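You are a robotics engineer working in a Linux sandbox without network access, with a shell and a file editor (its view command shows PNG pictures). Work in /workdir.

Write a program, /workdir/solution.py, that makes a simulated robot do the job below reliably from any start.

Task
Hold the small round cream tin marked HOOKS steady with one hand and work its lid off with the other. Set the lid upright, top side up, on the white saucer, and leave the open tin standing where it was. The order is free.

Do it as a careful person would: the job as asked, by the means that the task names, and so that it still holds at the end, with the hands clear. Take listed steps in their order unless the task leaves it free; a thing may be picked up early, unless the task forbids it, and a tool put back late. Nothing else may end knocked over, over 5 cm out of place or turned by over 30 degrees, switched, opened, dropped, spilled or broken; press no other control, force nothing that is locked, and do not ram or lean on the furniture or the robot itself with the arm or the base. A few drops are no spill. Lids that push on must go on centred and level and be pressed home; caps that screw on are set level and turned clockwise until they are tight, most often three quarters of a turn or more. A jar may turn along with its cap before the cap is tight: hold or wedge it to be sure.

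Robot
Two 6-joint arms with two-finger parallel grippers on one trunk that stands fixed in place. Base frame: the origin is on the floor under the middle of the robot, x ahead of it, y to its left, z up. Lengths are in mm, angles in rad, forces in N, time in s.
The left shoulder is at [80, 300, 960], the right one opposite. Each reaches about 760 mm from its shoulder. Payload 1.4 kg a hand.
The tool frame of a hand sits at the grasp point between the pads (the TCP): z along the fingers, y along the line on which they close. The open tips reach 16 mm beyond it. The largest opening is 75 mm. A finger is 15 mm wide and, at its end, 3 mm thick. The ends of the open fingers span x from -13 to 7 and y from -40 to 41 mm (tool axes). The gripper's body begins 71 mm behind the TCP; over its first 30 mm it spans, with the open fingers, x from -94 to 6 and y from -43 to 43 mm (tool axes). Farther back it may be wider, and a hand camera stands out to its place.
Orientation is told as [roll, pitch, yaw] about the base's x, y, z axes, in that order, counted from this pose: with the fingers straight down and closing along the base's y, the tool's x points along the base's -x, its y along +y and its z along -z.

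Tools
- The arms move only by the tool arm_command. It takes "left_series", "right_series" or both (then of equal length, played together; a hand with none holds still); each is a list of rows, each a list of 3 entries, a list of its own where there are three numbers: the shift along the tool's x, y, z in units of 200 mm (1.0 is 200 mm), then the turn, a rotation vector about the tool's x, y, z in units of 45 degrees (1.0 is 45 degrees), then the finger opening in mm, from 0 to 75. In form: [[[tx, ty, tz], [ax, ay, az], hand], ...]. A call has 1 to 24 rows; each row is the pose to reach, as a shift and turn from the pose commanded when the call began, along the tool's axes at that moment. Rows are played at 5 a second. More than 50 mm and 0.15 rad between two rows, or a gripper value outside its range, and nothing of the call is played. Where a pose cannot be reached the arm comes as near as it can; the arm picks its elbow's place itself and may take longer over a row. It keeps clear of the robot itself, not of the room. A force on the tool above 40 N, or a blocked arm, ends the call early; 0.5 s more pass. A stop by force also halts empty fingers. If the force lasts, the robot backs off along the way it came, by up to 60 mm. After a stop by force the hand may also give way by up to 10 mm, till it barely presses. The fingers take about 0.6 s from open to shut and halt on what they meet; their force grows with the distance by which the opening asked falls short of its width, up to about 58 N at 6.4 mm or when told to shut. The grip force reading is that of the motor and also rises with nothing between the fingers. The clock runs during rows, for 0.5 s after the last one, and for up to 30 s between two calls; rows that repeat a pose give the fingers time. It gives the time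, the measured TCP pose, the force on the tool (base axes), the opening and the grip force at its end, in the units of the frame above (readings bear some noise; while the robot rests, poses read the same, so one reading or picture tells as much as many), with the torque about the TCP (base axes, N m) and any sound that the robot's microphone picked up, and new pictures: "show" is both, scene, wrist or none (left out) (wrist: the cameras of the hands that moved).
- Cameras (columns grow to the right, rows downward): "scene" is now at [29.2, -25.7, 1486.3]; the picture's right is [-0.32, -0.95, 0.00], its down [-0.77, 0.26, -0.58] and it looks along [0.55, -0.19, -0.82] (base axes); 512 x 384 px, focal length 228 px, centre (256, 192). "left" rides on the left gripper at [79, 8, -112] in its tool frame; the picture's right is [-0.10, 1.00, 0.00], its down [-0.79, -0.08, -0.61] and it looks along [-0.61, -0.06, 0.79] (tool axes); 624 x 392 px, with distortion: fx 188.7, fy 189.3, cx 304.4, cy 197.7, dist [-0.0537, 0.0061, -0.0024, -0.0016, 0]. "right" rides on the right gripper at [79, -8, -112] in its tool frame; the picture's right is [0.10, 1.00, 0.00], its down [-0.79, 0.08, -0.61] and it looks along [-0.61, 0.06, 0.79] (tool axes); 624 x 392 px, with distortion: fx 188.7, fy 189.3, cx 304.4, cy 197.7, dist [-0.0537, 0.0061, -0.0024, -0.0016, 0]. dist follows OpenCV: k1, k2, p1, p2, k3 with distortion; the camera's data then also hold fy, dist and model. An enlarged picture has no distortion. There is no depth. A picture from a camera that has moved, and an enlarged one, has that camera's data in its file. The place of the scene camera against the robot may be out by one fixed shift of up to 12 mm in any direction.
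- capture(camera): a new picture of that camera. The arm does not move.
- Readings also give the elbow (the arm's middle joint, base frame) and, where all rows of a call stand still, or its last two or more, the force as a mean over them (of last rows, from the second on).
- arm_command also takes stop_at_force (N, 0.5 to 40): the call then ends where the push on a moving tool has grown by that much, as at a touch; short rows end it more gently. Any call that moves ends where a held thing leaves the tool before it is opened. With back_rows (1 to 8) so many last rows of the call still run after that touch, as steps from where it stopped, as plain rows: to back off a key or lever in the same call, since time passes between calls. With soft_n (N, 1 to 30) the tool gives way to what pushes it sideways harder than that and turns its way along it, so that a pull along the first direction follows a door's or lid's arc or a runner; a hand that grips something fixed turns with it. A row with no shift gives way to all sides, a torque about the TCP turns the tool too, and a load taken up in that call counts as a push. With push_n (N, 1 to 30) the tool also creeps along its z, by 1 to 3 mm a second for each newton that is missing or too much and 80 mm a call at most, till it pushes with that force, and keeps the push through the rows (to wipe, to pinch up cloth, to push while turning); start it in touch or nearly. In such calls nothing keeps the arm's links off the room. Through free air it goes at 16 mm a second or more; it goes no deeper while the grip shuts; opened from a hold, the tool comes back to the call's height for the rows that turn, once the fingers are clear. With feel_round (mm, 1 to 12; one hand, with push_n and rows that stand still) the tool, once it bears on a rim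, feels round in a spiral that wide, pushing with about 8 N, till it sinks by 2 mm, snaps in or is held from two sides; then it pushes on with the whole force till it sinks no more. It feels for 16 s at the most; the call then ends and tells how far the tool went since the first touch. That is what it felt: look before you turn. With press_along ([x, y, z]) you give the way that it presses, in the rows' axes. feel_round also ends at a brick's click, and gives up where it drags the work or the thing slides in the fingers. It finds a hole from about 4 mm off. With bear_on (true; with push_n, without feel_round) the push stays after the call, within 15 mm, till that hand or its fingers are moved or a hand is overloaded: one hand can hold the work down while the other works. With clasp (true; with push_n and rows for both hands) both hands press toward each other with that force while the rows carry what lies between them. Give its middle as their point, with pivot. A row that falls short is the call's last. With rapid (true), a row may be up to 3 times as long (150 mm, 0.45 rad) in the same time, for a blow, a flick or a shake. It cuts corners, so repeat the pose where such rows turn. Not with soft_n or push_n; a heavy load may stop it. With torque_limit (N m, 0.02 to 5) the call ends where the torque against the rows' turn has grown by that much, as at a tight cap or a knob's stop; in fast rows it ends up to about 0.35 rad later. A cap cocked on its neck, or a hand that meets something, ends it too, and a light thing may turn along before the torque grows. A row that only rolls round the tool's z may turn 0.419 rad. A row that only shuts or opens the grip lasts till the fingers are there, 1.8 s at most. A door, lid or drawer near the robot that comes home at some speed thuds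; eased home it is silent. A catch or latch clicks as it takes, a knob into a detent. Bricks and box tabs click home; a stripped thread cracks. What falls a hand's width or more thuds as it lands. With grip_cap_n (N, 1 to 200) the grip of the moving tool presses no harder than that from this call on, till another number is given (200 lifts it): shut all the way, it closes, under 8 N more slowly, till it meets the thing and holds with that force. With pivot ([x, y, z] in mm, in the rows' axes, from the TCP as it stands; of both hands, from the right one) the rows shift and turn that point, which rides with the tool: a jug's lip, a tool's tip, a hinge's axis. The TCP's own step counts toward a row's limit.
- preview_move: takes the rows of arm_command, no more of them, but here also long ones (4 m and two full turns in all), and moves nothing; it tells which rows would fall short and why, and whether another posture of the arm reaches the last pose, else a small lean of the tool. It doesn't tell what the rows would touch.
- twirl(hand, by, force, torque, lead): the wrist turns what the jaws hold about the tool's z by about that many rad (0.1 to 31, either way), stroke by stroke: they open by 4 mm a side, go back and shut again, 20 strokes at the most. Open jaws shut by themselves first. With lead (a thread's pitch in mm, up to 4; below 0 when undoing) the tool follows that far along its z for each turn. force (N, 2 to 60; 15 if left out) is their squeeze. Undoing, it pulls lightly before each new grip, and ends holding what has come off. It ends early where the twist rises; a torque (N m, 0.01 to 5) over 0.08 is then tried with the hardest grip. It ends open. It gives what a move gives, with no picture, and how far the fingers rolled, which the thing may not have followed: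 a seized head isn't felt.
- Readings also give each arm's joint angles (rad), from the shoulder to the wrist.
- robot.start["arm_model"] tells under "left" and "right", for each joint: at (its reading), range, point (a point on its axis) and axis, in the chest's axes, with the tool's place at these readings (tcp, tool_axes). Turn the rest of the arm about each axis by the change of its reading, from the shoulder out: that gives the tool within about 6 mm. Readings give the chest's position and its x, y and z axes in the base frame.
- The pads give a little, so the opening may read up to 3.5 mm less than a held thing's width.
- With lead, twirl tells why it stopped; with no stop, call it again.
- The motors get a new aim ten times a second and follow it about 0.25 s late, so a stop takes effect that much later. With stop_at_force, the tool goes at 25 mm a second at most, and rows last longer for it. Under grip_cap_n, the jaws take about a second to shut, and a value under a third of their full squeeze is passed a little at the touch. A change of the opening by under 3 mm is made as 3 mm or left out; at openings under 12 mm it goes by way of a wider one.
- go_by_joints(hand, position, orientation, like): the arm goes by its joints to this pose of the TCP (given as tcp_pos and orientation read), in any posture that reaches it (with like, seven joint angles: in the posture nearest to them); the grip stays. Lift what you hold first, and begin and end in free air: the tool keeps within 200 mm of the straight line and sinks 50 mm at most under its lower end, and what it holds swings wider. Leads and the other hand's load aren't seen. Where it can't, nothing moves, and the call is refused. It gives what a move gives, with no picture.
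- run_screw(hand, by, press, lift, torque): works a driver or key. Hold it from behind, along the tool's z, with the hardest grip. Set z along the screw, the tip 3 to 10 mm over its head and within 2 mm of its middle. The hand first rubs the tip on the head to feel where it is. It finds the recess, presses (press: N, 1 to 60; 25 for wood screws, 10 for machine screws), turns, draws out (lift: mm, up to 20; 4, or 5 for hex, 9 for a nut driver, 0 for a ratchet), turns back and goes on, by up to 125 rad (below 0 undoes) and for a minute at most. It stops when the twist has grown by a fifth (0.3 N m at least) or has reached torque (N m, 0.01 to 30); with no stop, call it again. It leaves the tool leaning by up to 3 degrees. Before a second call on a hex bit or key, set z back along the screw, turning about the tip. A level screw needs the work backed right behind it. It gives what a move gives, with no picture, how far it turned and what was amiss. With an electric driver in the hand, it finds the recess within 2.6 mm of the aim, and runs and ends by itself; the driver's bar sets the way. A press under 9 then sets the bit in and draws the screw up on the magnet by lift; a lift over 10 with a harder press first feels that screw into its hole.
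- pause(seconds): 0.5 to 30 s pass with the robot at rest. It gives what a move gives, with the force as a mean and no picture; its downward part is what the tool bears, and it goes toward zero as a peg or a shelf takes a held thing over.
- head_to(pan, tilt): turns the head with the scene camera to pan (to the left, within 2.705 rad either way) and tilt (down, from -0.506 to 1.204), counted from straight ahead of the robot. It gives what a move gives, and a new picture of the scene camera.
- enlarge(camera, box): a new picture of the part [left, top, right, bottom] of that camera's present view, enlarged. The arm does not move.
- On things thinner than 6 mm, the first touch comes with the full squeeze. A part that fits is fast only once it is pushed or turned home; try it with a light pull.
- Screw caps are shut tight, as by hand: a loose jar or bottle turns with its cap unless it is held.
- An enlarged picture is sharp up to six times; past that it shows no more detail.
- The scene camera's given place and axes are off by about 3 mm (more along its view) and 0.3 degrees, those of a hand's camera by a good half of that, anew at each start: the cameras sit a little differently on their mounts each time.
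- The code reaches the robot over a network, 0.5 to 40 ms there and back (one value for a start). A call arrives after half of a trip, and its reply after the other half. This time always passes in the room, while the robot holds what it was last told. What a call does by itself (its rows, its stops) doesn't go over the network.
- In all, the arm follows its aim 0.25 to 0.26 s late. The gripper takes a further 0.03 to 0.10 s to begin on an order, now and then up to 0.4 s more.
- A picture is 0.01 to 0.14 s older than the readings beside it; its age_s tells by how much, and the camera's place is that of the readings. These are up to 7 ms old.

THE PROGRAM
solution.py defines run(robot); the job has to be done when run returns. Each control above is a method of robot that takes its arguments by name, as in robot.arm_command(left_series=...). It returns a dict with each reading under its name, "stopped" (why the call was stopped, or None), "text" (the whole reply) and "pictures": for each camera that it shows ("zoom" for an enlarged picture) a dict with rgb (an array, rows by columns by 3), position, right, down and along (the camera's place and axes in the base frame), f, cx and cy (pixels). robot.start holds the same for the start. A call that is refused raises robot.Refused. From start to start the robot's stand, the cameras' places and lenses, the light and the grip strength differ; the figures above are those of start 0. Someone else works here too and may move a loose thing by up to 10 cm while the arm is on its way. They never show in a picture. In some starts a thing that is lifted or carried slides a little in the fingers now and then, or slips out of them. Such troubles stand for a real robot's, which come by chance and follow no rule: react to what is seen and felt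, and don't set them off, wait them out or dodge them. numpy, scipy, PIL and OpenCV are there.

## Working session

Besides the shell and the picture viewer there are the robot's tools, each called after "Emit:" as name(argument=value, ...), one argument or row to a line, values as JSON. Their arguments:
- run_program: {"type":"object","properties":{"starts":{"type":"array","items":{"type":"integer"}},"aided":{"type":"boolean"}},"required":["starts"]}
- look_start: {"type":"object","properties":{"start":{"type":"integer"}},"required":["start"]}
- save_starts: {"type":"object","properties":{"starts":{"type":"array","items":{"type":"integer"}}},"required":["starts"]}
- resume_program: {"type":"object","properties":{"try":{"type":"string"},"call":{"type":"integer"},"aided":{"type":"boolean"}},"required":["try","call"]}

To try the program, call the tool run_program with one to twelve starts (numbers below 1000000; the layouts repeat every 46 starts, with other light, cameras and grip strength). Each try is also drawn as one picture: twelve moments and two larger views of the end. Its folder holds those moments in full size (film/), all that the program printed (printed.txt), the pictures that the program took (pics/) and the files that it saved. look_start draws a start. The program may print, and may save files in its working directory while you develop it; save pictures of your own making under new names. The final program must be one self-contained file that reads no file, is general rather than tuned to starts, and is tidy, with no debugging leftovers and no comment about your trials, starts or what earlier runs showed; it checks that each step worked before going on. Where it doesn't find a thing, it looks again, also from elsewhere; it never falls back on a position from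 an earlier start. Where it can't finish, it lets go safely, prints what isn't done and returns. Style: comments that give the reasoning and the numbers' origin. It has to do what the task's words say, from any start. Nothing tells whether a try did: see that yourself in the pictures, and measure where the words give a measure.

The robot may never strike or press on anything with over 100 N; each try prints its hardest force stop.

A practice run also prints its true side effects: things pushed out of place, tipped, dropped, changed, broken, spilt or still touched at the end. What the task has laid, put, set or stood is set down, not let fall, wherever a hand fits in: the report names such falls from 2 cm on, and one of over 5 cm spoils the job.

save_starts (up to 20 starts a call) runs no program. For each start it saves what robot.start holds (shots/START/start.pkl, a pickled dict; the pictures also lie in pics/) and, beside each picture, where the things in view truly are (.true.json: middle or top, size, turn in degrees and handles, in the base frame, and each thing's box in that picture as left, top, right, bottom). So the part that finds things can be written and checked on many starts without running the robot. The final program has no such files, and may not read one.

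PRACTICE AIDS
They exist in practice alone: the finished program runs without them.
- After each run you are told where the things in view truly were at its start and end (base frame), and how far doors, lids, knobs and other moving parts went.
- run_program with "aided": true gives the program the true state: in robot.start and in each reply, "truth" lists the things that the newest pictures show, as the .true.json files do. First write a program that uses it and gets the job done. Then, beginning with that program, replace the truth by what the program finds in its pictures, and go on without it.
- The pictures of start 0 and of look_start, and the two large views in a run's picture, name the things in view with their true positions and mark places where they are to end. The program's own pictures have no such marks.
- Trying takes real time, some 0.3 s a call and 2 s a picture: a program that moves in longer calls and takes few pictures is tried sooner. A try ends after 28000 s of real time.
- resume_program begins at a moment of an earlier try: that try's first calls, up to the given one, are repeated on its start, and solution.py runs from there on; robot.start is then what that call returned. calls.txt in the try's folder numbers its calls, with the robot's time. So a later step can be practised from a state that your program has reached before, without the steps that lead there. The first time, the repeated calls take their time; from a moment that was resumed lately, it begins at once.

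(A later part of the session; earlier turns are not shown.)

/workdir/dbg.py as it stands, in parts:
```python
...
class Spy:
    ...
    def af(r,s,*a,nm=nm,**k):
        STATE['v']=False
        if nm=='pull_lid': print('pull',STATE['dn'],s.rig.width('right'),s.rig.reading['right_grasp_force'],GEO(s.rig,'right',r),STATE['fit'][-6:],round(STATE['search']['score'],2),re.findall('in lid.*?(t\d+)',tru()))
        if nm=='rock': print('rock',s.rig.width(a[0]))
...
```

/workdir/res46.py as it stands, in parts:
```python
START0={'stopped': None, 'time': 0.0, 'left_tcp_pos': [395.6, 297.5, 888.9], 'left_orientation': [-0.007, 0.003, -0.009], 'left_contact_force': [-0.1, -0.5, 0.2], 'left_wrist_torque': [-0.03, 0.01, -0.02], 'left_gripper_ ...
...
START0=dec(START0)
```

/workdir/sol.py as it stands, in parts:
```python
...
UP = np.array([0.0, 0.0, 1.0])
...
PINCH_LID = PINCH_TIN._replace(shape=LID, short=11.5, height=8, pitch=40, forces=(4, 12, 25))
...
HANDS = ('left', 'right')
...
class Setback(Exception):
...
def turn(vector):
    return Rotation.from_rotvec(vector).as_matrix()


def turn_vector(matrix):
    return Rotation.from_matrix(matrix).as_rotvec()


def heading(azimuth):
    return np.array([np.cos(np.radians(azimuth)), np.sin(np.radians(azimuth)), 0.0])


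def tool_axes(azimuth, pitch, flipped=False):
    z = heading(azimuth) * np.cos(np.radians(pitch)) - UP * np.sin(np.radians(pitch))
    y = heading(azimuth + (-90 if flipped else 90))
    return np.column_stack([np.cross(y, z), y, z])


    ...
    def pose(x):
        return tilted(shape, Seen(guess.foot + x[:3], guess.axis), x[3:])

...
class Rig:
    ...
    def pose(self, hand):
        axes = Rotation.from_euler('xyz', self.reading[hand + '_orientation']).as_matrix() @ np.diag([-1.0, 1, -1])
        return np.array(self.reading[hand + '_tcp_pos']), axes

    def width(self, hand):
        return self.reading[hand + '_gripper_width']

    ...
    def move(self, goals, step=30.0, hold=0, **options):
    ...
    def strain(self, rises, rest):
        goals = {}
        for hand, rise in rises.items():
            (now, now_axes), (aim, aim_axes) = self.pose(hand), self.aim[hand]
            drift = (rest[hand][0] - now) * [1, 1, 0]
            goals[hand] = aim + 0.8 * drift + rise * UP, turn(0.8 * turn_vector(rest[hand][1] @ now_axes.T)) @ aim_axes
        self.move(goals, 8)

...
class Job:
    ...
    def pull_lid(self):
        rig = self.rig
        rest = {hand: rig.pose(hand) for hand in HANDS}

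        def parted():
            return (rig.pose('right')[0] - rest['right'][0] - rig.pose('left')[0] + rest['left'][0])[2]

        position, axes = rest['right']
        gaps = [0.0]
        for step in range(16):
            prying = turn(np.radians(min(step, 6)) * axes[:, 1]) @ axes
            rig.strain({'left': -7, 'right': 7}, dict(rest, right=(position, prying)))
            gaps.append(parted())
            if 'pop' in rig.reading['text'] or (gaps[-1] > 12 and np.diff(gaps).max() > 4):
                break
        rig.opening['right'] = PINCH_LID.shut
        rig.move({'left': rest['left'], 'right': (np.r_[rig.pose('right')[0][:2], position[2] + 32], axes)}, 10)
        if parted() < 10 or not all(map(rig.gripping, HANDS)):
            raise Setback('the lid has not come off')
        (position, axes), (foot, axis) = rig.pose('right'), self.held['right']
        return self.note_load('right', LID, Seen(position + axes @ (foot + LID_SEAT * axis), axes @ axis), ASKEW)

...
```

```bash
cd /workdir && sed -i "s/re.findall('in lid/re.findall(r'in lid/" dbg.py; n=$(grep -n "^PULL_LID" runs/053_start60/log.txt | tail -1 | cut -d: -f1); sed -n "$((n-5)),\$p" runs/053_start60/log.txt | sed -e 's/ saucer\[[^]]*\]y-*[0-9]*t[0-9]*//' -e 's/F=\[[^]]*\] //g' -e 's/p-aim/pa/g' -e 's/  */ /g' | awk '/^LET_GO/{c=1} c{k++} k<4' | cut -c1-215; echo; grep -n "^[A-Z]\|xx carry\|left the" runs/053_start59/log.txt | cut -c1-90 | sed -n 8,50p | tr '\n' ';'; tail -n +100 runs/053_start60/calls.txt | head -16 | tr '\n' ';'
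```

```text
 jaws 92 (60, 25) r p=[525.9 -1. 908.9] pa=[ 0.5 -2. 3.8] rot=[ 0.1 -0.3 -0.1] w=72.6 g=22.4
 jaws 93 (60, 200) r p=[525.9 -1.1 908.9] pa=[ 0.5 -2.1 3.8] rot=[ 0.1 -0.3 -0.1] w=71.9 g=47.2
 SQ right CLOSED_TIN 71.9 71.9
 look 94 right #22 CLOSED_TIN [535. 23.4 856.7] ax[0.2 0.9] q=0.78 sc=0.63 s=11.5 side=0.4 h=45.2 th=40.4 roll=0.1 w=71.9 | tin[533. 21. 886.]y-72t0 in lid[533. 21. 908.]y-72t0
 held right az=69 s=11.5 side=0.4 h=45.2 th=40.4 roll=0.1 w=71.9
PULL_LID 94 87.9 []
 mv 95 l p=[535.1 34.7 875.5] pa=[1.8 2. 8.3] rot=[-0.2 -0.2 0.2] w=65.0 g=47.7 | r p=[525.8 -1.9 909.3] pa=[ 0.4 -2.9 -2.8] rot=[-0.1 -0.1 -0.2] w=71.6 g=46.3
 mv 96 l p=[535. 34.4 876.3] pa=[ 1.6 1.7 16.1] rot=[-0.8 -0.1 0.1] w=65.0 g=48.8 | r p=[525.5 -2.8 911.2] pa=[ 0. -4.5 -7.9] rot=[-1. 0.3 -0.3] w=71.3 g=44.0
 mv 97 l p=[535.5 33. 877.8] pa=[ 2. 0. 24.6] rot=[-2.2 -0.3 0.5] w=65.0 g=48.3 | r p=[525.6 -4.4 914.5] pa=[ -0.2 -7.4 -11.6] rot=[-1.8 0.1 -0.5] w=71.0 g=42.7
 mv 98 l p=[535.2 32.3 877.3] pa=[ 1.9 -2. 31.1] rot=[-3.4 -0.4 0.5] w=65.0 g=48.1 | r p=[524.7 -5. 915.1] pa=[ -1.3 -10.7 -18. ] rot=[-2.6 0.3 -0.7] w=71.0 g=41.8
 mv 99 l p=[535.3 32.5 876.8] pa=[ 2. -3.8 37.6] rot=[-4.4 -0.6 0.7] w=65.0 g=48.2 | r p=[524.8 -5.4 916. ] pa=[ -2.2 -14.2 -24.1] rot=[-3.7 1. -0.8] w=71.0 g=41.9
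 mv 100 l p=[534.7 32.1 876.6] pa=[ 1.5 -5.9 44.4] rot=[-5.3 -0.5 0.2] w=65.0 g=48.3 | r p=[523.4 -6.7 917.3] pa=[ -4.5 -18.9 -29.8] rot=[-4.9 2.3 -1.1] w=69.6 g=47.1
 mv 101 l p=[534.9 32.1 876.4] pa=[ 1.3 -8. 51.2] rot=[-6.2 -0.6 -0. ] w=65.0 g=47.9 | r p=[523.6 -6.6 918. ] pa=[ -6.3 -23.3 -36.1] rot=[-5.9 3.5 -1.6] w=69.6 g=46.4
 mv 102 l p=[535.5 32.1 876.1] pa=[ 1.6 -10.1 57.9] rot=[-7.1 -0.6 -0. ] w=65.0 g=48.3 | r p=[524.6 -6.1 918.6] pa=[ -7.1 -27.2 -42.5] rot=[-6.9 4.6 -2.2] w=69.6 g=47.2
 mv 103 l p=[535.8 32.3 875.8] pa=[ 2.2 -12. 64.6] rot=[-7.9 -0.6 -0.1] w=65.0 g=48.3 | r p=[524.6 -5.8 918.5] pa=[ -8.1 -30.9 -49.6] rot=[-7.9 5.7 -2.7] w=69.6 g=46.6
 mv 104 l p=[535.8 32.4 875.6] pa=[ 2.7 -13.8 71.4] rot=[-8.8 -0.6 -0.1] w=65.0 g=48.2 | r p=[524.9 -5.4 919.1] pa=[ -8.9 -34.3 -56. ] rot=[-8.9 6.7 -3.2] w=69.6 g=46.6
 mv 105 l p=[536.1 32.6 875.4] pa=[ 3.4 -15.4 78.2] rot=[-9.6 -0.7 -0.1] w=65.0 g=48.7 | r p=[525.1 -5.2 919.4] pa=[ -9.5 -37.5 -62.7] rot=[-9.8 7.7 -3.7] w=69.6 g=46.5
 mv 106 l p=[536.2 32.7 875.2] pa=[ 4.3 -17. 85. ] rot=[-10.3 -0.7 -0. ] w=65.0 g=48.5 | r p=[525.3 -4.9 919.6] pa=[ -9.9 -40.5 -69.5] rot=[-10.7 8.5 -4.3] w=69.6 g=46.1
 !! 107 99.3 None ['heard: pop']
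 mv 107 l p=[538.1 33.2 873.5] pa=[ 7. -18.1 90.3] rot=[-10.3 -0.7 0.7] w=65.0 g=48.0 | r p=[531.3 14.6 955.2] pa=[ -4.4 -24. -40.9] rot=[-6.2 5.2 -2.8] w=69.3 g=46.1
 !! 108 102.4 stopped in row 10 (right hand): the held thing left the tool; the commanded pose is now the measured one ['stopped in row 10 (right hand): the held thing left the tool; the commanded pose is now the me
 xx move a move ended early (stopped in row 10 (right hand): the held thing left the tool; the commanded pose is now the measured one)
 xx pull_lid a move ended early (stopped in row 10 (right hand): the held thing left the tool; the commanded pose is now the measured one)
 xx open_tin a move ended early (stopped in row 10 (right hand): the held thing left the tool; the commanded pose is now the measured one)
LET_GO 108 102.4 []
RELEASE 108 102.4 []
 jaws 110 (75.0,) r p=[529.7 17.7 947.5] pa=[ 0. 0. -0.1] rot=[0. 0. 0.] w=74.9 g=0.1

34:CARRY_TO 42 36.5 [44];36:LOWER 43 38.1 [];46:PARK 55 52.2 [];50:OPEN_TIN 62 56.6 [];51:TAKE 62 56.6 [-91];66:TAKE 82 77.1 [69];83:PULL_LID 103 97.0 [];93:CARRY_TO 111 104.1 [68];95:CARRY_TO 113 106.0 [68];97:LAY_LID 115 108.7 [];98:CARRY_TO 115 108.7 [0];101:SET_DOWN 119 112.8 [0];102:CARRY_TO 119 112.8 [0];104:LOWER 121 116.7 [];112:RELEASE 131 129.4 [];114:PARK 135 134.7 [];121:RETURN_TIN 145 141.6 [];122:TAKE 145 141.6 [33];138:CARRY_TO 165 159.5 [38];140:   xx carry_to the load has slipped out of the right hand;142:LET_GO 167 161.7 [];143:RELEASE 167 161.7 [];145:PARK 171 167.5 [];151:RETURN_TIN 179 171.4 [];152:TAKE 179 171.4 [33];168:CARRY_TO 199 189.8 [37];170:CARRY_TO 201 191.8 [21];171:   !! 202 194.4 stopped in row 9 (right hand): the held thing left the tool; the comma;172:   xx move a move ended early (stopped in row 9 (right hand): the held thing left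 the ;173:   xx go a move ended early (stopped in row 9 (right hand): the held thing left the to;174:   xx carry_to a move ended early (stopped in row 9 (right hand): the held thing left ;175:   xx return_tin a move ended early (stopped in row 9 (right hand): the held thing lef;176:LET_GO 202 194.4 [];177:RELEASE 202 194.4 [];179:PARK 206 199.8 [];185:RETURN_TIN 214 203.7 [];186:TAKE 214 203.7 [27];202:CARRY_TO 234 221.6 [27];204:CARRY_TO 237 224.7 [21];205:   !! 238 226.7 stopped in row 8 (right hand): the held thing left the tool; the comma;206:   xx move a move ended early (stopped in row 8 (right hand): the held thing left the ;207:   xx go a move ended early (stopped in row 8 (right hand): the held thing left the to;208:   xx carry_to a move ended early (stopped in row 8 (right hand): the held thing left ;100 93.4 s arm_command;101 94.3 s arm_command;102 95.3 s arm_command;103 96.2 s arm_command;104 97.1 s arm_command;105 97.8 s arm_command;106 98.6 s arm_command;107 99.3 s arm_command;108 102.4 s arm_command;109 103.2 s arm_command;110 105.1 s arm_command;111 106.2 s arm_command;112 107.7 s arm_command;113 108.5 s arm_command;114 109.2 s arm_command;115 110.1 s arm_command;
```

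View /workdir/runs/053_start60/film.png

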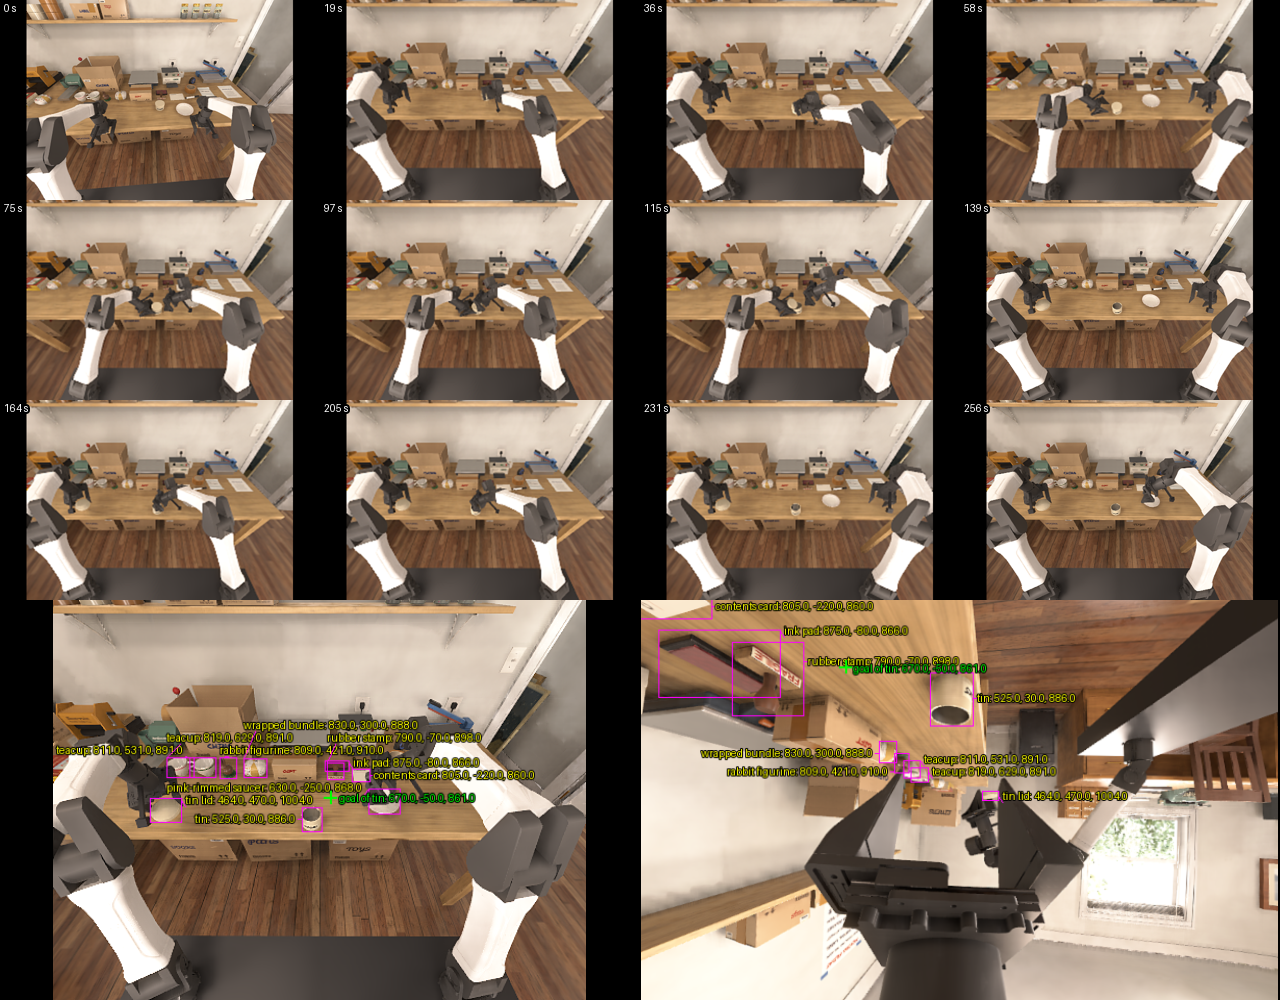

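```bash
cd /workdir && cat pops.py; cat expK.py; python3 pops.py 049; python3 pops.py 053; grep "^    mv" runs/053_start60/log.txt | sed -n 8,22p | sed -e 's/p=\[[^]]*\] //g' -e 's/rot=\[[^]]*\] //g' -e 's/p-aim/pa/g' -e 's/  */ /g' -e 's/ g=[0-9.]*//g' | grep "| r" | cut -c1-150
```

```text
import sys,re,glob,collections
import numpy as np
num=lambda s:[float(x) for x in s.split()]
D=collections.defaultdict(list)
for d in sorted(glob.glob('runs/0*')):
    try: L=[l for l in open(d+'/log.txt').read().split('\n') if "None ['stops so far" not in l]
    except: continue
    run=int(d[5:8]); st=int(d.split('start')[1].split('_')[0]) if 'start' in d else -1
    if run<int(sys.argv[1]): continue
    for i,l in enumerate(L):
        if l.startswith('PULL_LID'):
            rows=[];pop=None
            for m in L[i+1:i+40]:
                if 'pop' in m: pop=len(rows); break
                if not m.startswith('    mv'): break
                try:
                    pa=[num(x) for x in re.findall(r'p-aim=\[([^]]*)\]',m)]; w=re.findall(r' w=([\d.]+) g=([\d.]+)',m)
                    rows.append((pa[1][2],float(w[1][0]),float(w[1][1])))
                except: break
            if not rows: continue
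            h=[x for x in L[max(0,i-32):i] if x.startswith('  held right')]
            g=dict(re.findall(r'(\w+)=([-\d.]+)',h[-1])) if h else {}
            D[st].append(f"{run}:{'P' if pop is not None else 'x'}{-rows[-1][0]:.0f}(h{g.get('h')} {rows[0][1]}>{rows[-1][1]} g{rows[-1][2]:.0f})")
for st in sorted(D): print(st,' '.join(D[st]))
# stop after the pull, with the lid's true tilt
class Done(BaseException): pass
_pl=Job.pull_lid
def pl(s):
    _pl(s); s.rig.robot.enlarge(camera='right',box=[150,20,462,216]); print(tru()[:60]); raise Done
Job.pull_lid=pl
_r2=run
def run(robot):
    try: _r2(robot)
    except Done: pass
3 51:P22(h44.7 72.2>71.4 g49) 52:P20(h45.0 71.8>71.4 g51)
4 50:P26(h46.1 72.2>71.8 g56)
5 49:P70(h44.9 71.8>69.5 g54)
6 51:P25(h46.6 72.0>71.8 g50) 52:P28(h45.5 72.7>72.0 g48)
7 50:P28(h46.3 72.4>72.0 g44)
8 51:P19(h45.0 71.8>71.5 g50) 52:P17(h46.2 71.8>71.6 g50)
9 50:P18(h44.2 71.8>71.6 g56)
10 50:P23(h45.8 72.5>72.2 g46)
11 51:P14(h45.6 71.8>71.8 g48) 52:P10(h45.4 72.2>71.8 g48)
13 51:P10(h44.0 72.6>72.5 g51) 51:x13(h45.5 72.0>71.9 g50)
14 49:P21(h44.4 72.1>71.5 g44) 51:P26(h44.3 72.0>71.2 g44)
16 51:P23(h46.0 72.3>72.1 g55) 52:P22(h45.9 72.8>72.4 g52)
19 51:P14(h45.1 72.0>71.8 g47) 52:P21(h46.6 72.6>72.0 g45)
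32 49:P63(h45.7 71.2>69.4 g51)
45 49:P17(h45.0 71.7>71.3 g46)
46 49:P26(h44.9 71.5>71.0 g50) 53:P32(h45.0 71.7>69.8 g54)
47 49:P20(h45.4 71.2>71.2 g52) 53:P28(h46.8 72.0>71.6 g51)
53 53:P18(h46.3 71.3>70.9 g44)
54 53:P29(h45.4 71.4>69.7 g49)
55 53:P13(h45.9 72.3>72.3 g56)
56 53:P9(h45.1 71.5>71.5 g44)
57 53:P25(h46.0 72.2>71.9 g47)
58 53:P22(h46.0 72.4>71.8 g52)
59 53:P26(h45.2 71.8>71.0 g43)
60 53:P70(h45.2 71.6>69.6 g46)
61 53:P26(h45.6 71.8>71.0 g44)
62 53:P22(h43.8 72.2>71.8 g54)
46 53:P32(h45.0 71.7>69.8 g54)
47 53:P28(h46.8 72.0>71.6 g51)
53 53:P18(h46.3 71.3>70.9 g44)
54 53:P29(h45.4 71.4>69.7 g49)
55 53:P13(h45.9 72.3>72.3 g56)
56 53:P9(h45.1 71.5>71.5 g44)
57 53:P25(h46.0 72.2>71.9 g47)
58 53:P22(h46.0 72.4>71.8 g52)
59 53:P26(h45.2 71.8>71.0 g43)
60 53:P70(h45.2 71.6>69.6 g46)
61 53:P26(h45.6 71.8>71.0 g44)
62 53:P22(h43.8 72.2>71.8 g54)
 mv 97 l pa=[ 2. 0. 24.6] F=[4.6 1.2 7.7] w=65.0 | r pa=[ -0.2 -7.4 -11.6] F=[-7.2 -2.8 -4.8] w=71.0
 mv 98 l pa=[ 1.9 -2. 31.1] F=[-3.5 3.4 6.3] w=65.0 | r pa=[ -1.3 -10.7 -18. ] F=[-11.2 -5.6 -6.1] w=71.0
 mv 99 l pa=[ 2. -3.8 37.6] F=[-6.5 2.9 6.9] w=65.0 | r pa=[ -2.2 -14.2 -24.1] F=[-6.9 -3.3 -6.1] w=71.0
 mv 100 l pa=[ 1.5 -5.9 44.4] F=[-8. 2.3 8.6] w=65.0 | r pa=[ -4.5 -18.9 -29.8] F=[-6.3 -4.4 -6.4] w=69.6
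 mv 101 l pa=[ 1.3 -8. 51.2] F=[-5.2 2.1 10.7] w=65.0 | r pa=[ -6.3 -23.3 -36.1] F=[-4.2 -5.3 -7.1] w=69.6
 mv 102 l pa=[ 1.6 -10.1 57.9] F=[ 0.8 2.5 12.5] w=65.0 | r pa=[ -7.1 -27.2 -42.5] F=[ 3.2 -1.1 -6.2] w=69.6
 mv 103 l pa=[ 2.2 -12. 64.6] F=[-7.6 3.7 14.1] w=65.0 | r pa=[ -8.1 -30.9 -49.6] F=[-5.4 -5.7 -9.1] w=69.6
 mv 104 l pa=[ 2.7 -13.8 71.4] F=[-4.7 3.6 16.1] w=65.0 | r pa=[ -8.9 -34.3 -56. ] F=[ 0. -3.8 -7.2] w=69.6
 mv 105 l pa=[ 3.4 -15.4 78.2] F=[-9.1 4.5 17.8] w=65.0 | r pa=[ -9.5 -37.5 -62.7] F=[ 4.9 -1.9 -6.7] w=69.6
 mv 106 l pa=[ 4.3 -17. 85. ] F=[-9.1 4.4 17.9] w=65.0 | r pa=[ -9.9 -40.5 -69.5] F=[ -0.3 -4.5 -10.3] w=69.6
 mv 107 l pa=[ 7. -18.1 90.3] F=[-4.8 2.9 21.5] w=65.0 | r pa=[ -4.4 -24. -40.9] F=[-1.1 -1. -3.2] w=69.3
```

```bash
cd /workdir && python3 - <<'E'
s=open('sol.py').read()
a=s.index("        position, axes = rest['right']"); b=s.index("        if parted() < 10")
s=s[:a]+'''        position, axes = rest['right']
        ahead = np.cross(axes[:, 1], UP)
        gaps = [0.0]
        for step in range(16):
            prying = turn(np.radians(min(step, 6) * axes[:, 1] + min(step, 3) * ahead)) @ axes
            rig.strain({'left': -7, 'right': 7}, dict(rest, right=(position, prying)))
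            gaps.append(parted())
            if 'pop' in rig.reading['text'] or (gaps[-1] > 12 and np.diff(gaps).max() > 4):
                break
        rig.opening['right'] = PINCH_LID.shut
        rig.move({'left': rest['left'], 'right': (position - 6 * ahead + max(gaps[-1], 32) * UP, axes)}, 10)
'''+s[b:]
open('sol.py','w').write(s)
from sol import *
a=tool_axes(69,40); print(np.cross(a[:,1],UP),heading(69))
E
cat > expK.py <<'E'
# stop after the pull, with the lid's true tilt
class Done(BaseException): pass
_pl=Job.pull_lid
def pl(s):
    _pl(s); raise Done
Job.pull_lid=pl
_r2=run
def run(robot):
    try: _r2(robot)
    except Done: pass
E
cat sol.py dbg.py expK.py > solution.py
```

```text
[ 0.35836795  0.93358043 -0.        ] [0.35836795 0.93358043 0.        ]
```

Emit:
run_program(
  starts=[60,5,32,46],
  aided=true,
)

```text
start 60: the program ran to its end; ended at 95 s after 107 calls; force stops 0; side effects: tin is still touched; tin/cap is still touched; picture: runs/054_start60/film.png
truly, at the start (base frame, mm): tin middle [670.0, -50.0, 886.0], turned -90.0 degrees; pink-rimmed saucer middle [630.0, -250.0, 868.0], turned -90.0 degrees; tin lid middle [670.0, -50.0, 908.0], turned -90.0 degrees; marker pen middle [780.0, -360.0, 869.0], turned -82.0 degrees; contents card middle [805.0, -220.0, 860.0], turned -90.0 degrees; rabbit figurine middle [809.0, 421.0, 910.0], turned 160.0 degrees; wrapped bundle middle [830.0, 300.0, 888.0], turned -80.0 degrees
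truly, at the end (base frame, mm): tin middle [532.0, 18.0, 887.0], turned -70.0 degrees; tin lid middle [527.0, 24.0, 939.0], turned -72.0 degrees; rubber stamp middle [790.0, -70.0, 898.0], turned -90.0 degrees; pink-rimmed saucer middle [630.0, -250.0, 868.0], turned -90.0 degrees; small parcel middle [832.0, 110.0, 905.0], turned -90.0 degrees; ink pad middle [875.0, -80.0, 866.0], turned -90.0 degrees; contents card middle [805.0, -220.0, 860.0], turned -90.0 degrees; wrapped bundle middle [830.0, 300.0, 888.0], turned -80.0 degrees; parcel scale tare key middle [960.0, 40.0, 895.0], slid to -0.0 (shut 0.0, open 3.0)
truly, parts that move: parcel scale tare key slides from 0 (shut) to 3 (open) mm: -0 at the start, -0 to -0 on the way, -0 at the end; label dial turns from 0 (shut) to 180 (open) degrees: 0 at the start, 0 to 0 on the way, 0 at the end; label printer print key slides from 0 (shut) to 3 (open) mm: -0 at the start, -0 to -0 on the way, -0 at the end
pull 8 70.0 25.8 s=30.2 side=4.4 h=8.3 th=40.4 roll=0.1 w=70.0 q=0.49 0.53 ['t4']

start 5: the program ran to its end; ended at 92 s after 104 calls; force stops 0; side effects: tin is still touched; tin/cap is still touched; picture: runs/054_start5/film.png
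truly, at the start (base frame, mm): tin middle [670.0, -50.0, 886.0], turned -90.0 degrees; pink-rimmed saucer middle [630.0, -250.0, 868.0], turned -90.0 degrees; tin lid middle [670.0, -50.0, 908.0], turned -90.0 degrees; marker pen middle [780.0, -360.0, 869.0], turned -82.0 degrees; contents card middle [805.0, -220.0, 860.0], turned -90.0 degrees; rabbit figurine middle [809.0, 421.0, 910.0], turned 160.0 degrees; wrapped bundle middle [830.0, 300.0, 888.0], turned -80.0 degrees
truly, at the end (base frame, mm): tin middle [536.0, 18.0, 886.0], turned -74.0 degrees; tin lid middle [533.0, 20.0, 931.0], turned -74.0 degrees; rubber stamp middle [790.0, -70.0, 898.0], turned -90.0 degrees; pink-rimmed saucer middle [630.0, -250.0, 868.0], turned -90.0 degrees; small parcel middle [832.0, 110.0, 905.0], turned -90.0 degrees; ink pad middle [875.0, -80.0, 866.0], turned -90.0 degrees; contents card middle [805.0, -220.0, 860.0], turned -90.0 degrees; wrapped bundle middle [830.0, 300.0, 888.0], turned -80.0 degrees; parcel scale tare key middle [960.0, 40.0, 895.0], slid to -0.0 (shut 0.0, open 3.0); marker pen middle [780.0, -360.0, 869.0], turned -82.0 degrees
truly, parts that move: parcel scale tare key slides from 0 (shut) to 3 (open) mm: -0 at the start, -0 to -0 on the way, -0 at the end; label dial turns from 0 (shut) to 180 (open) degrees: 0 at the start, 0 to 0 on the way, 0 at the end; label printer print key slides from 0 (shut) to 3 (open) mm: -0 at the start, -0 to -0 on the way, -0 at the end
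pull 7 71.0 56.3 s=14.3 side=6.5 h=6.2 th=38.2 roll=0.7 w=71.0 q=0.60 0.6 ['t5']

start 32: the program ran to its end; ended at 113 s after 128 calls; force stops 0; side effects: tin is still touched; tin/cap is still touched; picture: runs/054_start32/film.png
truly, at the start (base frame, mm): tin middle [670.0, -50.0, 886.0], turned -90.0 degrees; pink-rimmed saucer middle [630.0, -250.0, 868.0], turned -90.0 degrees; tin lid middle [670.0, -50.0, 908.0], turned -90.0 degrees; marker pen middle [780.0, -360.0, 869.0], turned -82.0 degrees; contents card middle [805.0, -220.0, 860.0], turned -90.0 degrees; rabbit figurine middle [809.0, 421.0, 910.0], turned 160.0 degrees; wrapped bundle middle [830.0, 300.0, 888.0], turned -80.0 degrees
truly, at the end (base frame, mm): tin middle [536.0, 21.0, 888.0], turned -73.0 degrees; tin lid middle [533.0, 23.0, 938.0], turned -73.0 degrees; rubber stamp middle [790.0, -70.0, 898.0], turned -90.0 degrees; pink-rimmed saucer middle [630.0, -250.0, 868.0], turned -90.0 degrees; small parcel middle [832.0, 110.0, 905.0], turned -90.0 degrees; ink pad middle [875.0, -80.0, 866.0], turned -90.0 degrees; contents card middle [805.0, -220.0, 860.0], turned -90.0 degrees; wrapped bundle middle [830.0, 300.0, 888.0], turned -80.0 degrees; parcel scale tare key middle [960.0, 40.0, 895.0], slid to -0.0 (shut 0.0, open 3.0); marker pen middle [780.0, -360.0, 869.0], turned -82.0 degrees
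truly, parts that move: parcel scale tare key slides from 0 (shut) to 3 (open) mm: -0 at the start, -0 to -0 on the way, -0 at the end; label dial turns from 0 (shut) to 180 (open) degrees: 0 at the start, 0 to 0 on the way, 0 at the end
regrip right CLOSED_TIN 71.4 3
pull 7 71.3 32.0 s=-1.9 side=10.3 h=5.4 th=36.2 roll=0.8 w=71.3 q=0.49 0.61 ['t2']

start 46: the program ran to its end; ended at 90 s after 101 calls; force stops 0; side effects: tin is still touched; tin/cap is still touched; picture: runs/054_start46/film.png
truly, at the start (base frame, mm): tin middle [670.0, 0.0, 886.0], turned -90.0 degrees; pink-rimmed saucer middle [630.0, -200.0, 868.0], turned -90.0 degrees; marker pen middle [780.0, -310.0, 869.0], turned -82.0 degrees; tin lid middle [670.0, 0.0, 908.0], turned -90.0 degrees; contents card middle [805.0, -170.0, 860.0], turned -90.0 degrees; wrapped bundle middle [830.0, 350.0, 888.0], turned -80.0 degrees; rabbit figurine middle [809.0, 471.0, 910.0], turned 160.0 degrees
truly, at the end (base frame, mm): tin middle [529.0, 21.0, 886.0], turned -73.0 degrees; tin lid middle [528.0, 20.0, 932.0], turned -75.0 degrees; pink-rimmed saucer middle [630.0, -200.0, 868.0], turned -90.0 degrees; rubber stamp middle [790.0, -20.0, 898.0], turned -90.0 degrees; small parcel middle [832.0, 160.0, 905.0], turned -90.0 degrees; contents card middle [805.0, -170.0, 860.0], turned -90.0 degrees; ink pad middle [875.0, -30.0, 866.0], turned -90.0 degrees; marker pen middle [780.0, -310.0, 869.0], turned -82.0 degrees; wrapped bundle middle [830.0, 350.0, 888.0], turned -80.0 degrees; parcel scale tare key middle [960.0, 90.0, 895.0], slid to -0.0 (shut 0.0, open 3.0)
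truly, parts that move: parcel scale tare key slides from 0 (shut) to 3 (open) mm: -0 at the start, -0 to -0 on the way, -0 at the end; label dial turns from 0 (shut) to 180 (open) degrees: 0 at the start, 0 to 0 on the way, 0 at the end; label printer print key slides from 0 (shut) to 3 (open) mm: -0 at the start, -0 to -0 on the way, -0 at the end
pull 6 70.2 31.0 s=15.6 side=0.6 h=4.3 th=42.2 roll=1.0 w=70.2 q=0.64 0.65 ['t1']
```

```bash
cd /workdir && python3 pops.py 054; for s in 60 32; do n=$(grep -n "^PULL_LID" runs/054_start$s/log.txt | tail -1 | cut -d: -f1); sed -n "$n,\$p" runs/054_start$s/log.txt | sed -e 's/F=\[[^]]*\] //g' -e 's/p-aim/pa/g' -e 's/  */ /g' -e 's/ g=[0-9.]*//g' | grep -v look | cut -c1-190; done
```

```text
5 54:P22(h44.8 72.0>71.5 g46)
32 54:P23(h44.7 72.1>71.3 g44)
46 54:P13(h45.8 71.7>71.0 g52)
60 54:P34(h45.2 71.6>69.6 g47)
PULL_LID 99 88.0 []
 mv 100 l p=[533.8 35.1 875.5] pa=[0.7 2. 9. ] rot=[-0. -0.1 0.3] w=64.7 | r p=[524.7 -2.7 909.6] pa=[ 0.1 -2.5 -14.1] rot=[-0.7 0.6 -0.3] w=71.6
 mv 101 l p=[532.8 32.2 878.6] pa=[-0.5 -1. 19.1] rot=[-1.6 0.2 0. ] w=64.7 | r p=[523.2 -5.6 914.4] pa=[ -1.4 -6.1 -16.3] rot=[-1.7 0.4 -0.3] w=71.3
 mv 102 l p=[532.9 31.3 879.1] pa=[-1.3 -4.3 26.6] rot=[-3.3 0.3 -0.2] w=64.7 | r p=[522. -8.3 917. ] pa=[ -3.8 -11.7 -20.7] rot=[-3.4 0.9 -0.2] w=70.0
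 mv 103 l p=[534.1 31.5 878.5] pa=[-1. -7.2 33. ] rot=[-4.7 0.5 0.1] w=64.7 | r p=[523.6 -8.7 917.9] pa=[ -4.3 -17.2 -26.8] rot=[-5.3 1.1 -0.1] w=69.6
 mv 104 l p=[535.5 33. 877.4] pa=[ 0.5 -8.7 38.9] rot=[-5.6 0.7 0.4] w=64.7 | r p=[524.6 -7.8 917.2] pa=[ -4.2 -21.8 -34.5] rot=[-6.4 1.4 -0.7] w=69.6
 !! 105 93.4 None ['heard: pop']
 mv 105 l p=[536.1 33.5 874.8] pa=[ 2.3 -9.9 43.3] rot=[-5.4 0. 0.5] w=64.7 | r p=[525.6 12.9 946. ] pa=[ -3.3 -5.8 -12.7] rot=[-1.5 1.4 -0.2] w=69.6
 mv 106 l p=[536. 34.7 876.9] pa=[ 2. -0.5 1.2] rot=[-0.6 -0.4 0.2] w=64.7 | r p=[520.5 -5.1 940.2] pa=[-2.1 2.4 -6.7] rot=[-0.3 1.2 0.2] w=70.0
PULL_LID 121 107.7 []
 mv 122 l p=[533.2 36.1 889.2] pa=[-0.8 -0.8 8.7] rot=[-0. 0.1 -0.2] w=65.3 | r p=[528.6 -4.1 911.7] pa=[ 2. -2.3 -8.2] rot=[-0.2 0.4 -0.1] w=72.1
 mv 123 l p=[532.1 34.2 890.9] pa=[-1.7 -2.7 17.4] rot=[-1.4 0.2 -0.5] w=65.3 | r p=[527.1 -6.5 915. ] pa=[ 0.7 -5.7 -11.9] rot=[-1.6 0.1 -0.6] w=71.8
 mv 124 l p=[533.1 33.6 891.4] pa=[-1.3 -4.9 24.9] rot=[-2.9 0.1 -0.2] w=65.3 | r p=[527.9 -7.2 917.1] pa=[ 0.6 -9.3 -16.8] rot=[-3.4 -0.4 -0.3] w=71.4
 mv 125 l p=[533. 33.8 890.5] pa=[-1.3 -6.7 31. ] rot=[-4.2 0.2 -0.2] w=65.3 | r p=[528. -8. 918.] pa=[ 0.3 -13.5 -22.9] rot=[-5.1 -0.9 -0.2] w=71.3
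 !! 126 112.0 None ['heard: pop']
 mv 126 l p=[533.6 34.2 888.9] pa=[-0.6 -8.1 36.4] rot=[-4.7 -0.1 -0.4] w=65.2 | r p=[529.4 6.2 946.8] pa=[ 1.5 -3.4 -1.1] rot=[-0.8 -0.4 -0.4] w=71.0
 mv 127 l p=[530.3 33.8 891.6] pa=[-2.6 -2.3 1.9] rot=[-0.8 0.4 -0.3] w=65.2 | r p=[524. -6.7 941.5] pa=[-2. 1.7 -6.1] rot=[-0.2 1.3 0.2] w=71.3
```

```bash
cd /workdir && cat res46.py; cat expJ.py | head -40; grep -B3 "^PULL_LID" runs/049_start5/log.txt runs/049_start32/log.txt | cut -c1-150; grep -n "^PULL_LID" runs/049_start5/log.txt runs/049_start32/log.txt
```

```text
START0={'stopped': None, 'time': 0.0, 'left_tcp_pos': [395.6, 297.5, 888.9], 'left_orientation': [-0.007, 0.003, -0.009], 'left_contact_force': [-0.1, -0.5, 0.2], 'left_wrist_torque': [-0.03, 0.01, -0.02], 'left_gripper_width': 75.0, 'left_grasp_force': 0.0, 'left_joint angles': [0.005, 0.461, 0.0, 1.62, 1.065, 1.564, -0.003], 'left_elbow': [197.0, 299.2, 1196.2], 'right_tcp_pos': [396.9, -299.5, 884.1], 'right_orientation': [-0.007, 0.0, 0.009], 'right_contact_force': [-0.4, -0.2, 1.1], 'right_wrist_torque': [-0.02, 0.02, -0.01], 'right_gripper_width': 75.0, 'right_grasp_force': 0.1, 'right_joint angles': [0.005, 0.468, 0.0, 1.628, 1.045, 1.578, -0.003], 'right_elbow': [198.9, -299.0, 1196.1], 'chest position': [-0.0, -0.1, 959.9], 'chest axes': [[1.0, 0.0, 0.0], [0.0, 1.0, 0.0], [0.0, 0.0, 1.0]], 'head pan, tilt': [0.312, 0.895], 'pictures': {'scene': {'position': ('A', [33.2, 25.6, 1491.0]), 'right': ('A', [0.3075, -0.9515, 0.0]), 'down': ('A', [-0.743, -0.2401, -0.6247]), 'along': ('A', [0.5944, 0.1921, -0.7809]), 'f': 213.0, 'cx': 256.0, 'cy': 192.0, 'age_s': 0.034, 'rgb': ('Z', (384, 512, 3))}, 'right': {'position': ('A', [317.7, -307.7, 996.9]), 'right': ('A', [-0.1071, 0.9943, -0.008]), 'down': ('A', [0.7861, 0.0895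, 0.6116]), 'along': ('A', [0.6088, 0.0592, -0.7911]), 'f': 188.7, 'cx': 304.4, 'cy': 197.7, 'fy': 189.3, 'dist': ('A', [-0.0537, 0.0061, -0.0024, -0.0016, 0.0]), 'model': 'radial', 'age_s': 0.044, 'rgb': ('Z', (392, 624, 3))}, 'left': {'position': ('A', [317.6, 306.6, 1000.2]), 'right': ('A', [0.1062, 0.9944, -0.0081]), 'down': ('A', [0.7881, -0.0793, 0.6104]), 'along': ('A', [0.6062, -0.0712, -0.7921]), 'f': 188.7, 'cx': 304.4, 'cy': 197.7, 'fy': 189.3, 'dist': ('A', [-0.0537, 0.0061, -0.0024, -0.0016, 0.0]), 'model': 'radial', 'age_s': 0.041, 'rgb': ('Z', (392, 624, 3))}}, 'arm_model': {'left': {'at': [0.00489, 0.46112, 0.0, 1.62001, 1.06413, 1.56451, -0.00367], 'range': [[-2.58309, 3.01942], [-1.53589, 2.05949], [0.0, 0.0], [0.03491, 3.05433], [-1.53589, 1.53589], [0.03491, 3.10669], [-2.05949, 2.05949]], 'point': [[60.0, 300.0, -40.9], [80.0, 299.9, 0.0], [80.0, 299.9, 0.0], [197.4, 299.3, 236.4], [440.5, 298.1, 169.1], [479.8, 298.0, 95.0], [440.2, 297.9, 59.8]], 'axis': [[0.0, 0.0, -1.0], [0.0049, 1.0, 0.0], [0.0, 0.0, 0.0], [0.0049, 1.0, 0.0], [0.0049, 1.0, 0.0], [1.0, -0.0049, -0.0035], [0.0036, 0.0062, 1.0]], 'slides': [False, False, False, False, False, False, False], 'tcp': [395.7, 297.5, -71.0], 'tool_axes': [[-1.0, 0.0085, 0.0035], [0.0085, 0.9999, -0.0062], [-0.0036, -0.0062, -1.0]]}, 'right': {'at': [0.00506, 0.46827, 0.0, 1.62839, 1.04563, 1.57743, -0.00436], 'range': [[-2.58309, 3.01942], [-1.53589, 2.05949], [0.0, 0.0], [0.03491, 3.05433], [-1.53589, 1.53589], [0.03491, 3.10669], [-2.05949, 2.05949]], 'point': [[60.0, -300.0, -40.9], [80.0, -299.9, 0.0], [80.0, -299.9, 0.0], [199.2, -299.3, 235.6], [441.2, -298.0, 164.5], [480.6, -297.8, 90.5], [441.1, -298.3, 55.2]], 'axis': [[0.0, 0.0, 1.0], [-0.0051, 1.0, 0.0], [0.0, 0.0, 0.0], [-0.0051, 1.0, 0.0],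 [-0.0051, 1.0, 0.0], [-1.0, -0.0051, 0.0007], [-0.0007, -0.0067, -1.0]], 'slides': [False, False, False, False, False, False, False], 'tcp': [397.0, -299.6, -75.8], 'tool_axes': [[-1.0, -0.0094, 0.0008], [-0.0094, 0.9999, -0.0067], [-0.0007, -0.0067, -1.0]]}}}
def dec(x):
    if isinstance(x,dict): return {k:dec(v) for k,v in x.items()}
    if isinstance(x,tuple) and x[0]=='Z': return np.zeros(x[1],np.uint8)
    if isinstance(x,tuple) and x[0]=='A': return np.array(x[1])
    return x
START0=dec(START0)
def run(robot):
    spy=Spy(robot); now=robot.start; spy.start=START0
    try:
        job=Job(spy); rig=job.rig; rig.reading=spy.pause(seconds=.5)
        for h,pa,rot,op in (('left',[0.8,.6,4],[-.5,-.3,.1],55),('right',[2.8,-.5,8.5],[.4,-1.1,-.3],66)):
            p,R=rig.pose(h); rig.aim[h]=(p-pa,turn(np.radians(rot)).T@R); rig.opening[h]=op
        def lk(tag,pic=0):
            if pic: spy.enlarge(camera='right',box=[150,20,462,216])
            r=rig.reading
            print(tag,[np.round((rig.pose(h)[0]-rest[h][0]),1).tolist()[2] for h in HANDS],np.round(np.degrees(turn_vector(rig.pose('right')[1]@rest['right'][1].T)),1),rig.width('right'),r['right_grasp_force'],r['right_contact_force'][2],r['left_contact_force'][2],tru()[:58] if pic else '','POP' if 'pop' in r['text'] else '')
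            return 'pop' in r['text']
        if MODE=='A':
            p,R=rig.pose('right'); rig.set_jaws('right',OPEN)
            for k in range(4): rig.nudge('right',p+DEEP*heading(70),R)
            for f in (6,25,200): rig.set_jaws('right',66,f)
        if MODE=='D': rig.set_jaws('right',55,200)
        rest={h:rig.pose(h) for h in HANDS}
        lk('a',1)
        for k in range(5 if MODE in 'BCT' else 12):
            p,R=rest['right']; rig.strain({'left':-7,'right':7},dict(rest,right=(p+FWD*min(k+1,3)*heading(70),turn(-np.radians(TILT*(k+1))*R[:,1])@R)))
            if lk(k): return
        if MODE=='T':
            rig.move({h:rig.pose(h) for h in HANDS},8); job.release('left'); lk('end',1)
        if MODE in 'BC':
            ax=heading(70) if MODE=='B' else UP
            p,R=rig.aim['right']; c=rig.pose('right')[0]+R@[-5,0,16]+11*heading(70); c=c+(p-rig.pose('right')[0])
            for a in (4,8,12,6,0,-4,-8,-12,-6,0):
                T=turn(np.radians(a)*ax); rig.move({'right':(c+T@(p-c),T@R)},12)
                if lk(f'{a}',a in(12,-12,0)): return
    except Exception as e: print(traceback.format_exc()[-120:])

TILT=0;FWD=0
runs/049_start5/log.txt-  SQ right CLOSED_TIN 72.0 72.0
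runs/049_start5/log.txt-  look 101 right #23 CLOSED_TIN [535.   22.1 865.4] ax[ 0.8 -3. ] q=0.78 sc=0.66 s=12.1 side=0.3 h=44.9 th=40.5 roll=0.0 w=72.
runs/049_start5/log.txt-  held right az=67 s=12.1 side=0.3 h=44.9 th=40.5 roll=0.0 w=72.0
runs/049_start5/log.txt:PULL_LID 101 91.6 []
--
runs/049_start32/log.txt-  SQ right CLOSED_TIN 71.2 71.2
runs/049_start32/log.txt-  look 101 right #24 CLOSED_TIN [532.3  21.1 859.9] ax[ 1.8 -1.3] q=0.76 sc=0.67 s=11.2 side=-0.3 h=45.7 th=40.0 roll=-0.0 w=
runs/049_start32/log.txt-  held right az=69 s=11.2 side=-0.3 h=45.7 th=40.0 roll=-0.0 w=71.2
runs/049_start32/log.txt:PULL_LID 101 91.9 []
runs/049_start5/log.txt:84:PULL_LID 101 91.6 []
runs/049_start32/log.txt:81:PULL_LID 101 91.9 []
```

```bash
cd /workdir && cat > mkres.py <<'E'
# build a resume experiment from the pre-pull state of a run:  mkres.py RUN ROLL FOLLOW [PITCH]
import sys,re
run,roll,follow=sys.argv[1:4]; pitch=sys.argv[4] if len(sys.argv)>4 else '6'
L=open(f'runs/{run}/log.txt').read().split('\n'); i=[k for k,l in enumerate(L) if l.startswith('PULL_LID')][0]
num=lambda s:[float(x) for x in s.split()]
st={}
for l in L[:i]:
    m=re.match(r'  jaws \d+ .*? ([lr]) p=.*p-aim=\[([^]]*)\] rot=\[([^]]*)\]',l)
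    if m: st[m[1]]=(num(m[2]),num(m[3]))
head=open('res46.py').read().split('def run(robot)')[0]
body=f'''
def run(robot):
    spy=Spy(robot); spy.start=START0
    job=Job(spy); rig=job.rig; rig.reading=spy.pause(seconds=.5)
    for h,(pa,rot),op in (('left',{st['l']},55),('right',{st['r']},60)):
        p,R=rig.pose(h); rig.aim[h]=(p-pa,turn(np.radians(rot)).T@R); rig.opening[h]=op
    rest={{h:rig.pose(h) for h in HANDS}}; position,axes=rest['right']; ahead=np.cross(axes[:,1],UP); w0=rig.width('right')
    for step in range(16):
        prying=turn(np.radians(min(step,{pitch})*axes[:,1]+np.sign({roll})*min(1.5*step,abs({roll}))*ahead))@axes
        rig.strain({{'left':-7,'right':7}},dict(rest,right=(position-{follow}*(w0-rig.width('right'))/.46*ahead,prying)))
        p,R=rig.pose('right'); a,Ra=rig.aim['right']
        print(step,rig.width('right'),'at',round((p-position)@ahead),round(p[2]-position[2]),'lead',round((a-p)@ahead),round(a[2]-p[2]),'roll',round(np.degrees(turn_vector(R@axes.T)@ahead),1),round(np.degrees(turn_vector(Ra@R.T)@ahead),1),'lroll',round(np.degrees(turn_vector(rig.pose('left')[1]@rest['left'][1].T)@ahead),1))
        if 'pop' in rig.reading['text']: print('POP'); break
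'''
open('solution.py','w').write(open('sol.py').read()+open('dbg.py').read()+head+body)
print(L[i])
E
python3 mkres.py 053_start60 0 1
```

```text
PULL_LID 94 87.9 []
```

Emit:
resume_program(
  try="053_start60",
  call=94,
  aided=true,
)

```text
start 60: the program ran to its end; ended at 101 s after 17 calls; force stops 0; side effects: tin is still touched; picture: runs/055_start60/film.png
truly, at the start (base frame, mm): tin middle [670.0, -50.0, 886.0], turned -90.0 degrees; pink-rimmed saucer middle [630.0, -250.0, 868.0], turned -90.0 degrees; tin lid middle [670.0, -50.0, 908.0], turned -90.0 degrees; marker pen middle [780.0, -360.0, 869.0], turned -82.0 degrees; contents card middle [805.0, -220.0, 860.0], turned -90.0 degrees; rabbit figurine middle [809.0, 421.0, 910.0], turned 160.0 degrees; wrapped bundle middle [830.0, 300.0, 888.0], turned -80.0 degrees
truly, at the end (base frame, mm): tin middle [537.0, 17.0, 886.0], turned -70.0 degrees; tin lid middle [570.0, 71.0, 948.0], turned 18.0 degrees; rubber stamp middle [790.0, -70.0, 898.0], turned -90.0 degrees; pink-rimmed saucer middle [630.0, -250.0, 868.0], turned -90.0 degrees; small parcel middle [832.0, 110.0, 905.0], turned -90.0 degrees; ink pad middle [875.0, -80.0, 866.0], turned -90.0 degrees; contents card middle [805.0, -220.0, 860.0], turned -90.0 degrees; wrapped bundle middle [830.0, 300.0, 888.0], turned -80.0 degrees; parcel scale tare key middle [960.0, 40.0, 895.0], slid to -0.0 (shut 0.0, open 3.0)
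truly, parts that move: parcel scale tare key slides from 0 (shut) to 3 (open) mm: -0 at the start, -0 to -0 on the way, -0 at the end; label dial turns from 0 (shut) to 180 (open) degrees: 0 at the start, 0 to 0 on the way, 0 at the end; label printer print key slides from 0 (shut) to 3 (open) mm: -0 at the start, -0 to -0 on the way, -0 at the end
0 71.6 at -1 1 lead 3 3 roll 0.1 0.2 lroll -0.1
1 71.3 at -3 4 lead 5 7 roll -0.3 0.5 lroll -0.3
2 71.0 at -4 5 lead 7 12 roll -0.2 0.6 lroll -0.4
3 71.0 at -6 6 lead 11 18 roll 0.1 0.5 lroll -0.5
4 69.6 at -7 8 lead 15 24 roll 0.6 -0.0 lroll -0.6
5 69.6 at -7 8 lead 17 30 roll 0.8 -0.7 lroll -0.6
6 69.6 at -8 10 lead 19 35 roll 0.5 -1.0 lroll -0.8
7 69.6 at -7 10 lead 21 42 roll 0.7 -1.6 lroll -0.5
8 69.3 at -8 11 lead 23 49 roll 0.6 -2.0 lroll -0.4
9 69.3 at -7 11 lead 24 55 roll 0.4 -2.3 lroll -0.7
10 69.3 at -7 11 lead 25 62 roll 0.2 -2.4 lroll -0.6
11 69.3 at -7 12 lead 26 68 roll 0.3 -2.7 lroll -0.6
12 69.3 at -7 12 lead 26 75 roll 0.3 -2.9 lroll -0.5
13 69.3 at -7 12 lead 27 82 roll 0.3 -3.2 lroll -0.4
14 69.0 at -7 13 lead 28 88 roll 0.3 -3.4 lroll -0.3
15 60.4 at 14 90 lead 7 18 roll -3.2 -0.2 lroll 0.3
POP
```

```bash
cd /workdir && python3 mkres.py 053_start60 6 0
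```

```text
PULL_LID 94 87.9 []
```

Emit:
resume_program(
  try="053_start60",
  call=94,
  aided=true,
)

```text
start 60: the program ran to its end; ended at 95 s after 8 calls; force stops 0; side effects: tin is still touched; tin/cap is still touched; picture: runs/056_start60/film.png
truly, at the start (base frame, mm): tin middle [670.0, -50.0, 886.0], turned -90.0 degrees; pink-rimmed saucer middle [630.0, -250.0, 868.0], turned -90.0 degrees; tin lid middle [670.0, -50.0, 908.0], turned -90.0 degrees; marker pen middle [780.0, -360.0, 869.0], turned -82.0 degrees; contents card middle [805.0, -220.0, 860.0], turned -90.0 degrees; rabbit figurine middle [809.0, 421.0, 910.0], turned 160.0 degrees; wrapped bundle middle [830.0, 300.0, 888.0], turned -80.0 degrees
truly, at the end (base frame, mm): tin middle [535.0, 20.0, 887.0], turned -70.0 degrees; tin lid middle [532.0, 36.0, 936.0], turned -74.0 degrees; rubber stamp middle [790.0, -70.0, 898.0], turned -90.0 degrees; pink-rimmed saucer middle [630.0, -250.0, 868.0], turned -90.0 degrees; small parcel middle [832.0, 110.0, 905.0], turned -90.0 degrees; ink pad middle [875.0, -80.0, 866.0], turned -90.0 degrees; contents card middle [805.0, -220.0, 860.0], turned -90.0 degrees; wrapped bundle middle [830.0, 300.0, 888.0], turned -80.0 degrees; parcel scale tare key middle [960.0, 40.0, 895.0], slid to -0.0 (shut 0.0, open 3.0)
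truly, parts that move: parcel scale tare key slides from 0 (shut) to 3 (open) mm: -0 at the start, -0 to -0 on the way, -0 at the end
0 71.6 at -1 1 lead 3 2 roll 0.1 0.2 lroll 0.0
1 71.3 at -2 2 lead 5 8 roll 0.5 0.8 lroll -0.1
2 71.0 at -3 3 lead 7 14 roll 1.6 1.8 lroll -0.2
3 70.0 at -5 5 lead 11 19 roll 3.2 2.5 lroll -0.4
4 69.6 at -5 7 lead 16 24 roll 4.0 3.9 lroll -0.2
5 69.3 at -6 7 lead 20 31 roll 5.7 3.8 lroll -0.2
6 69.3 at 8 29 lead 11 16 roll 10.0 -0.2 lroll -0.3
POP
```

```bash
cd /workdir && python3 mkres.py 053_start60 -6 0
```

```text
PULL_LID 94 87.9 []
```

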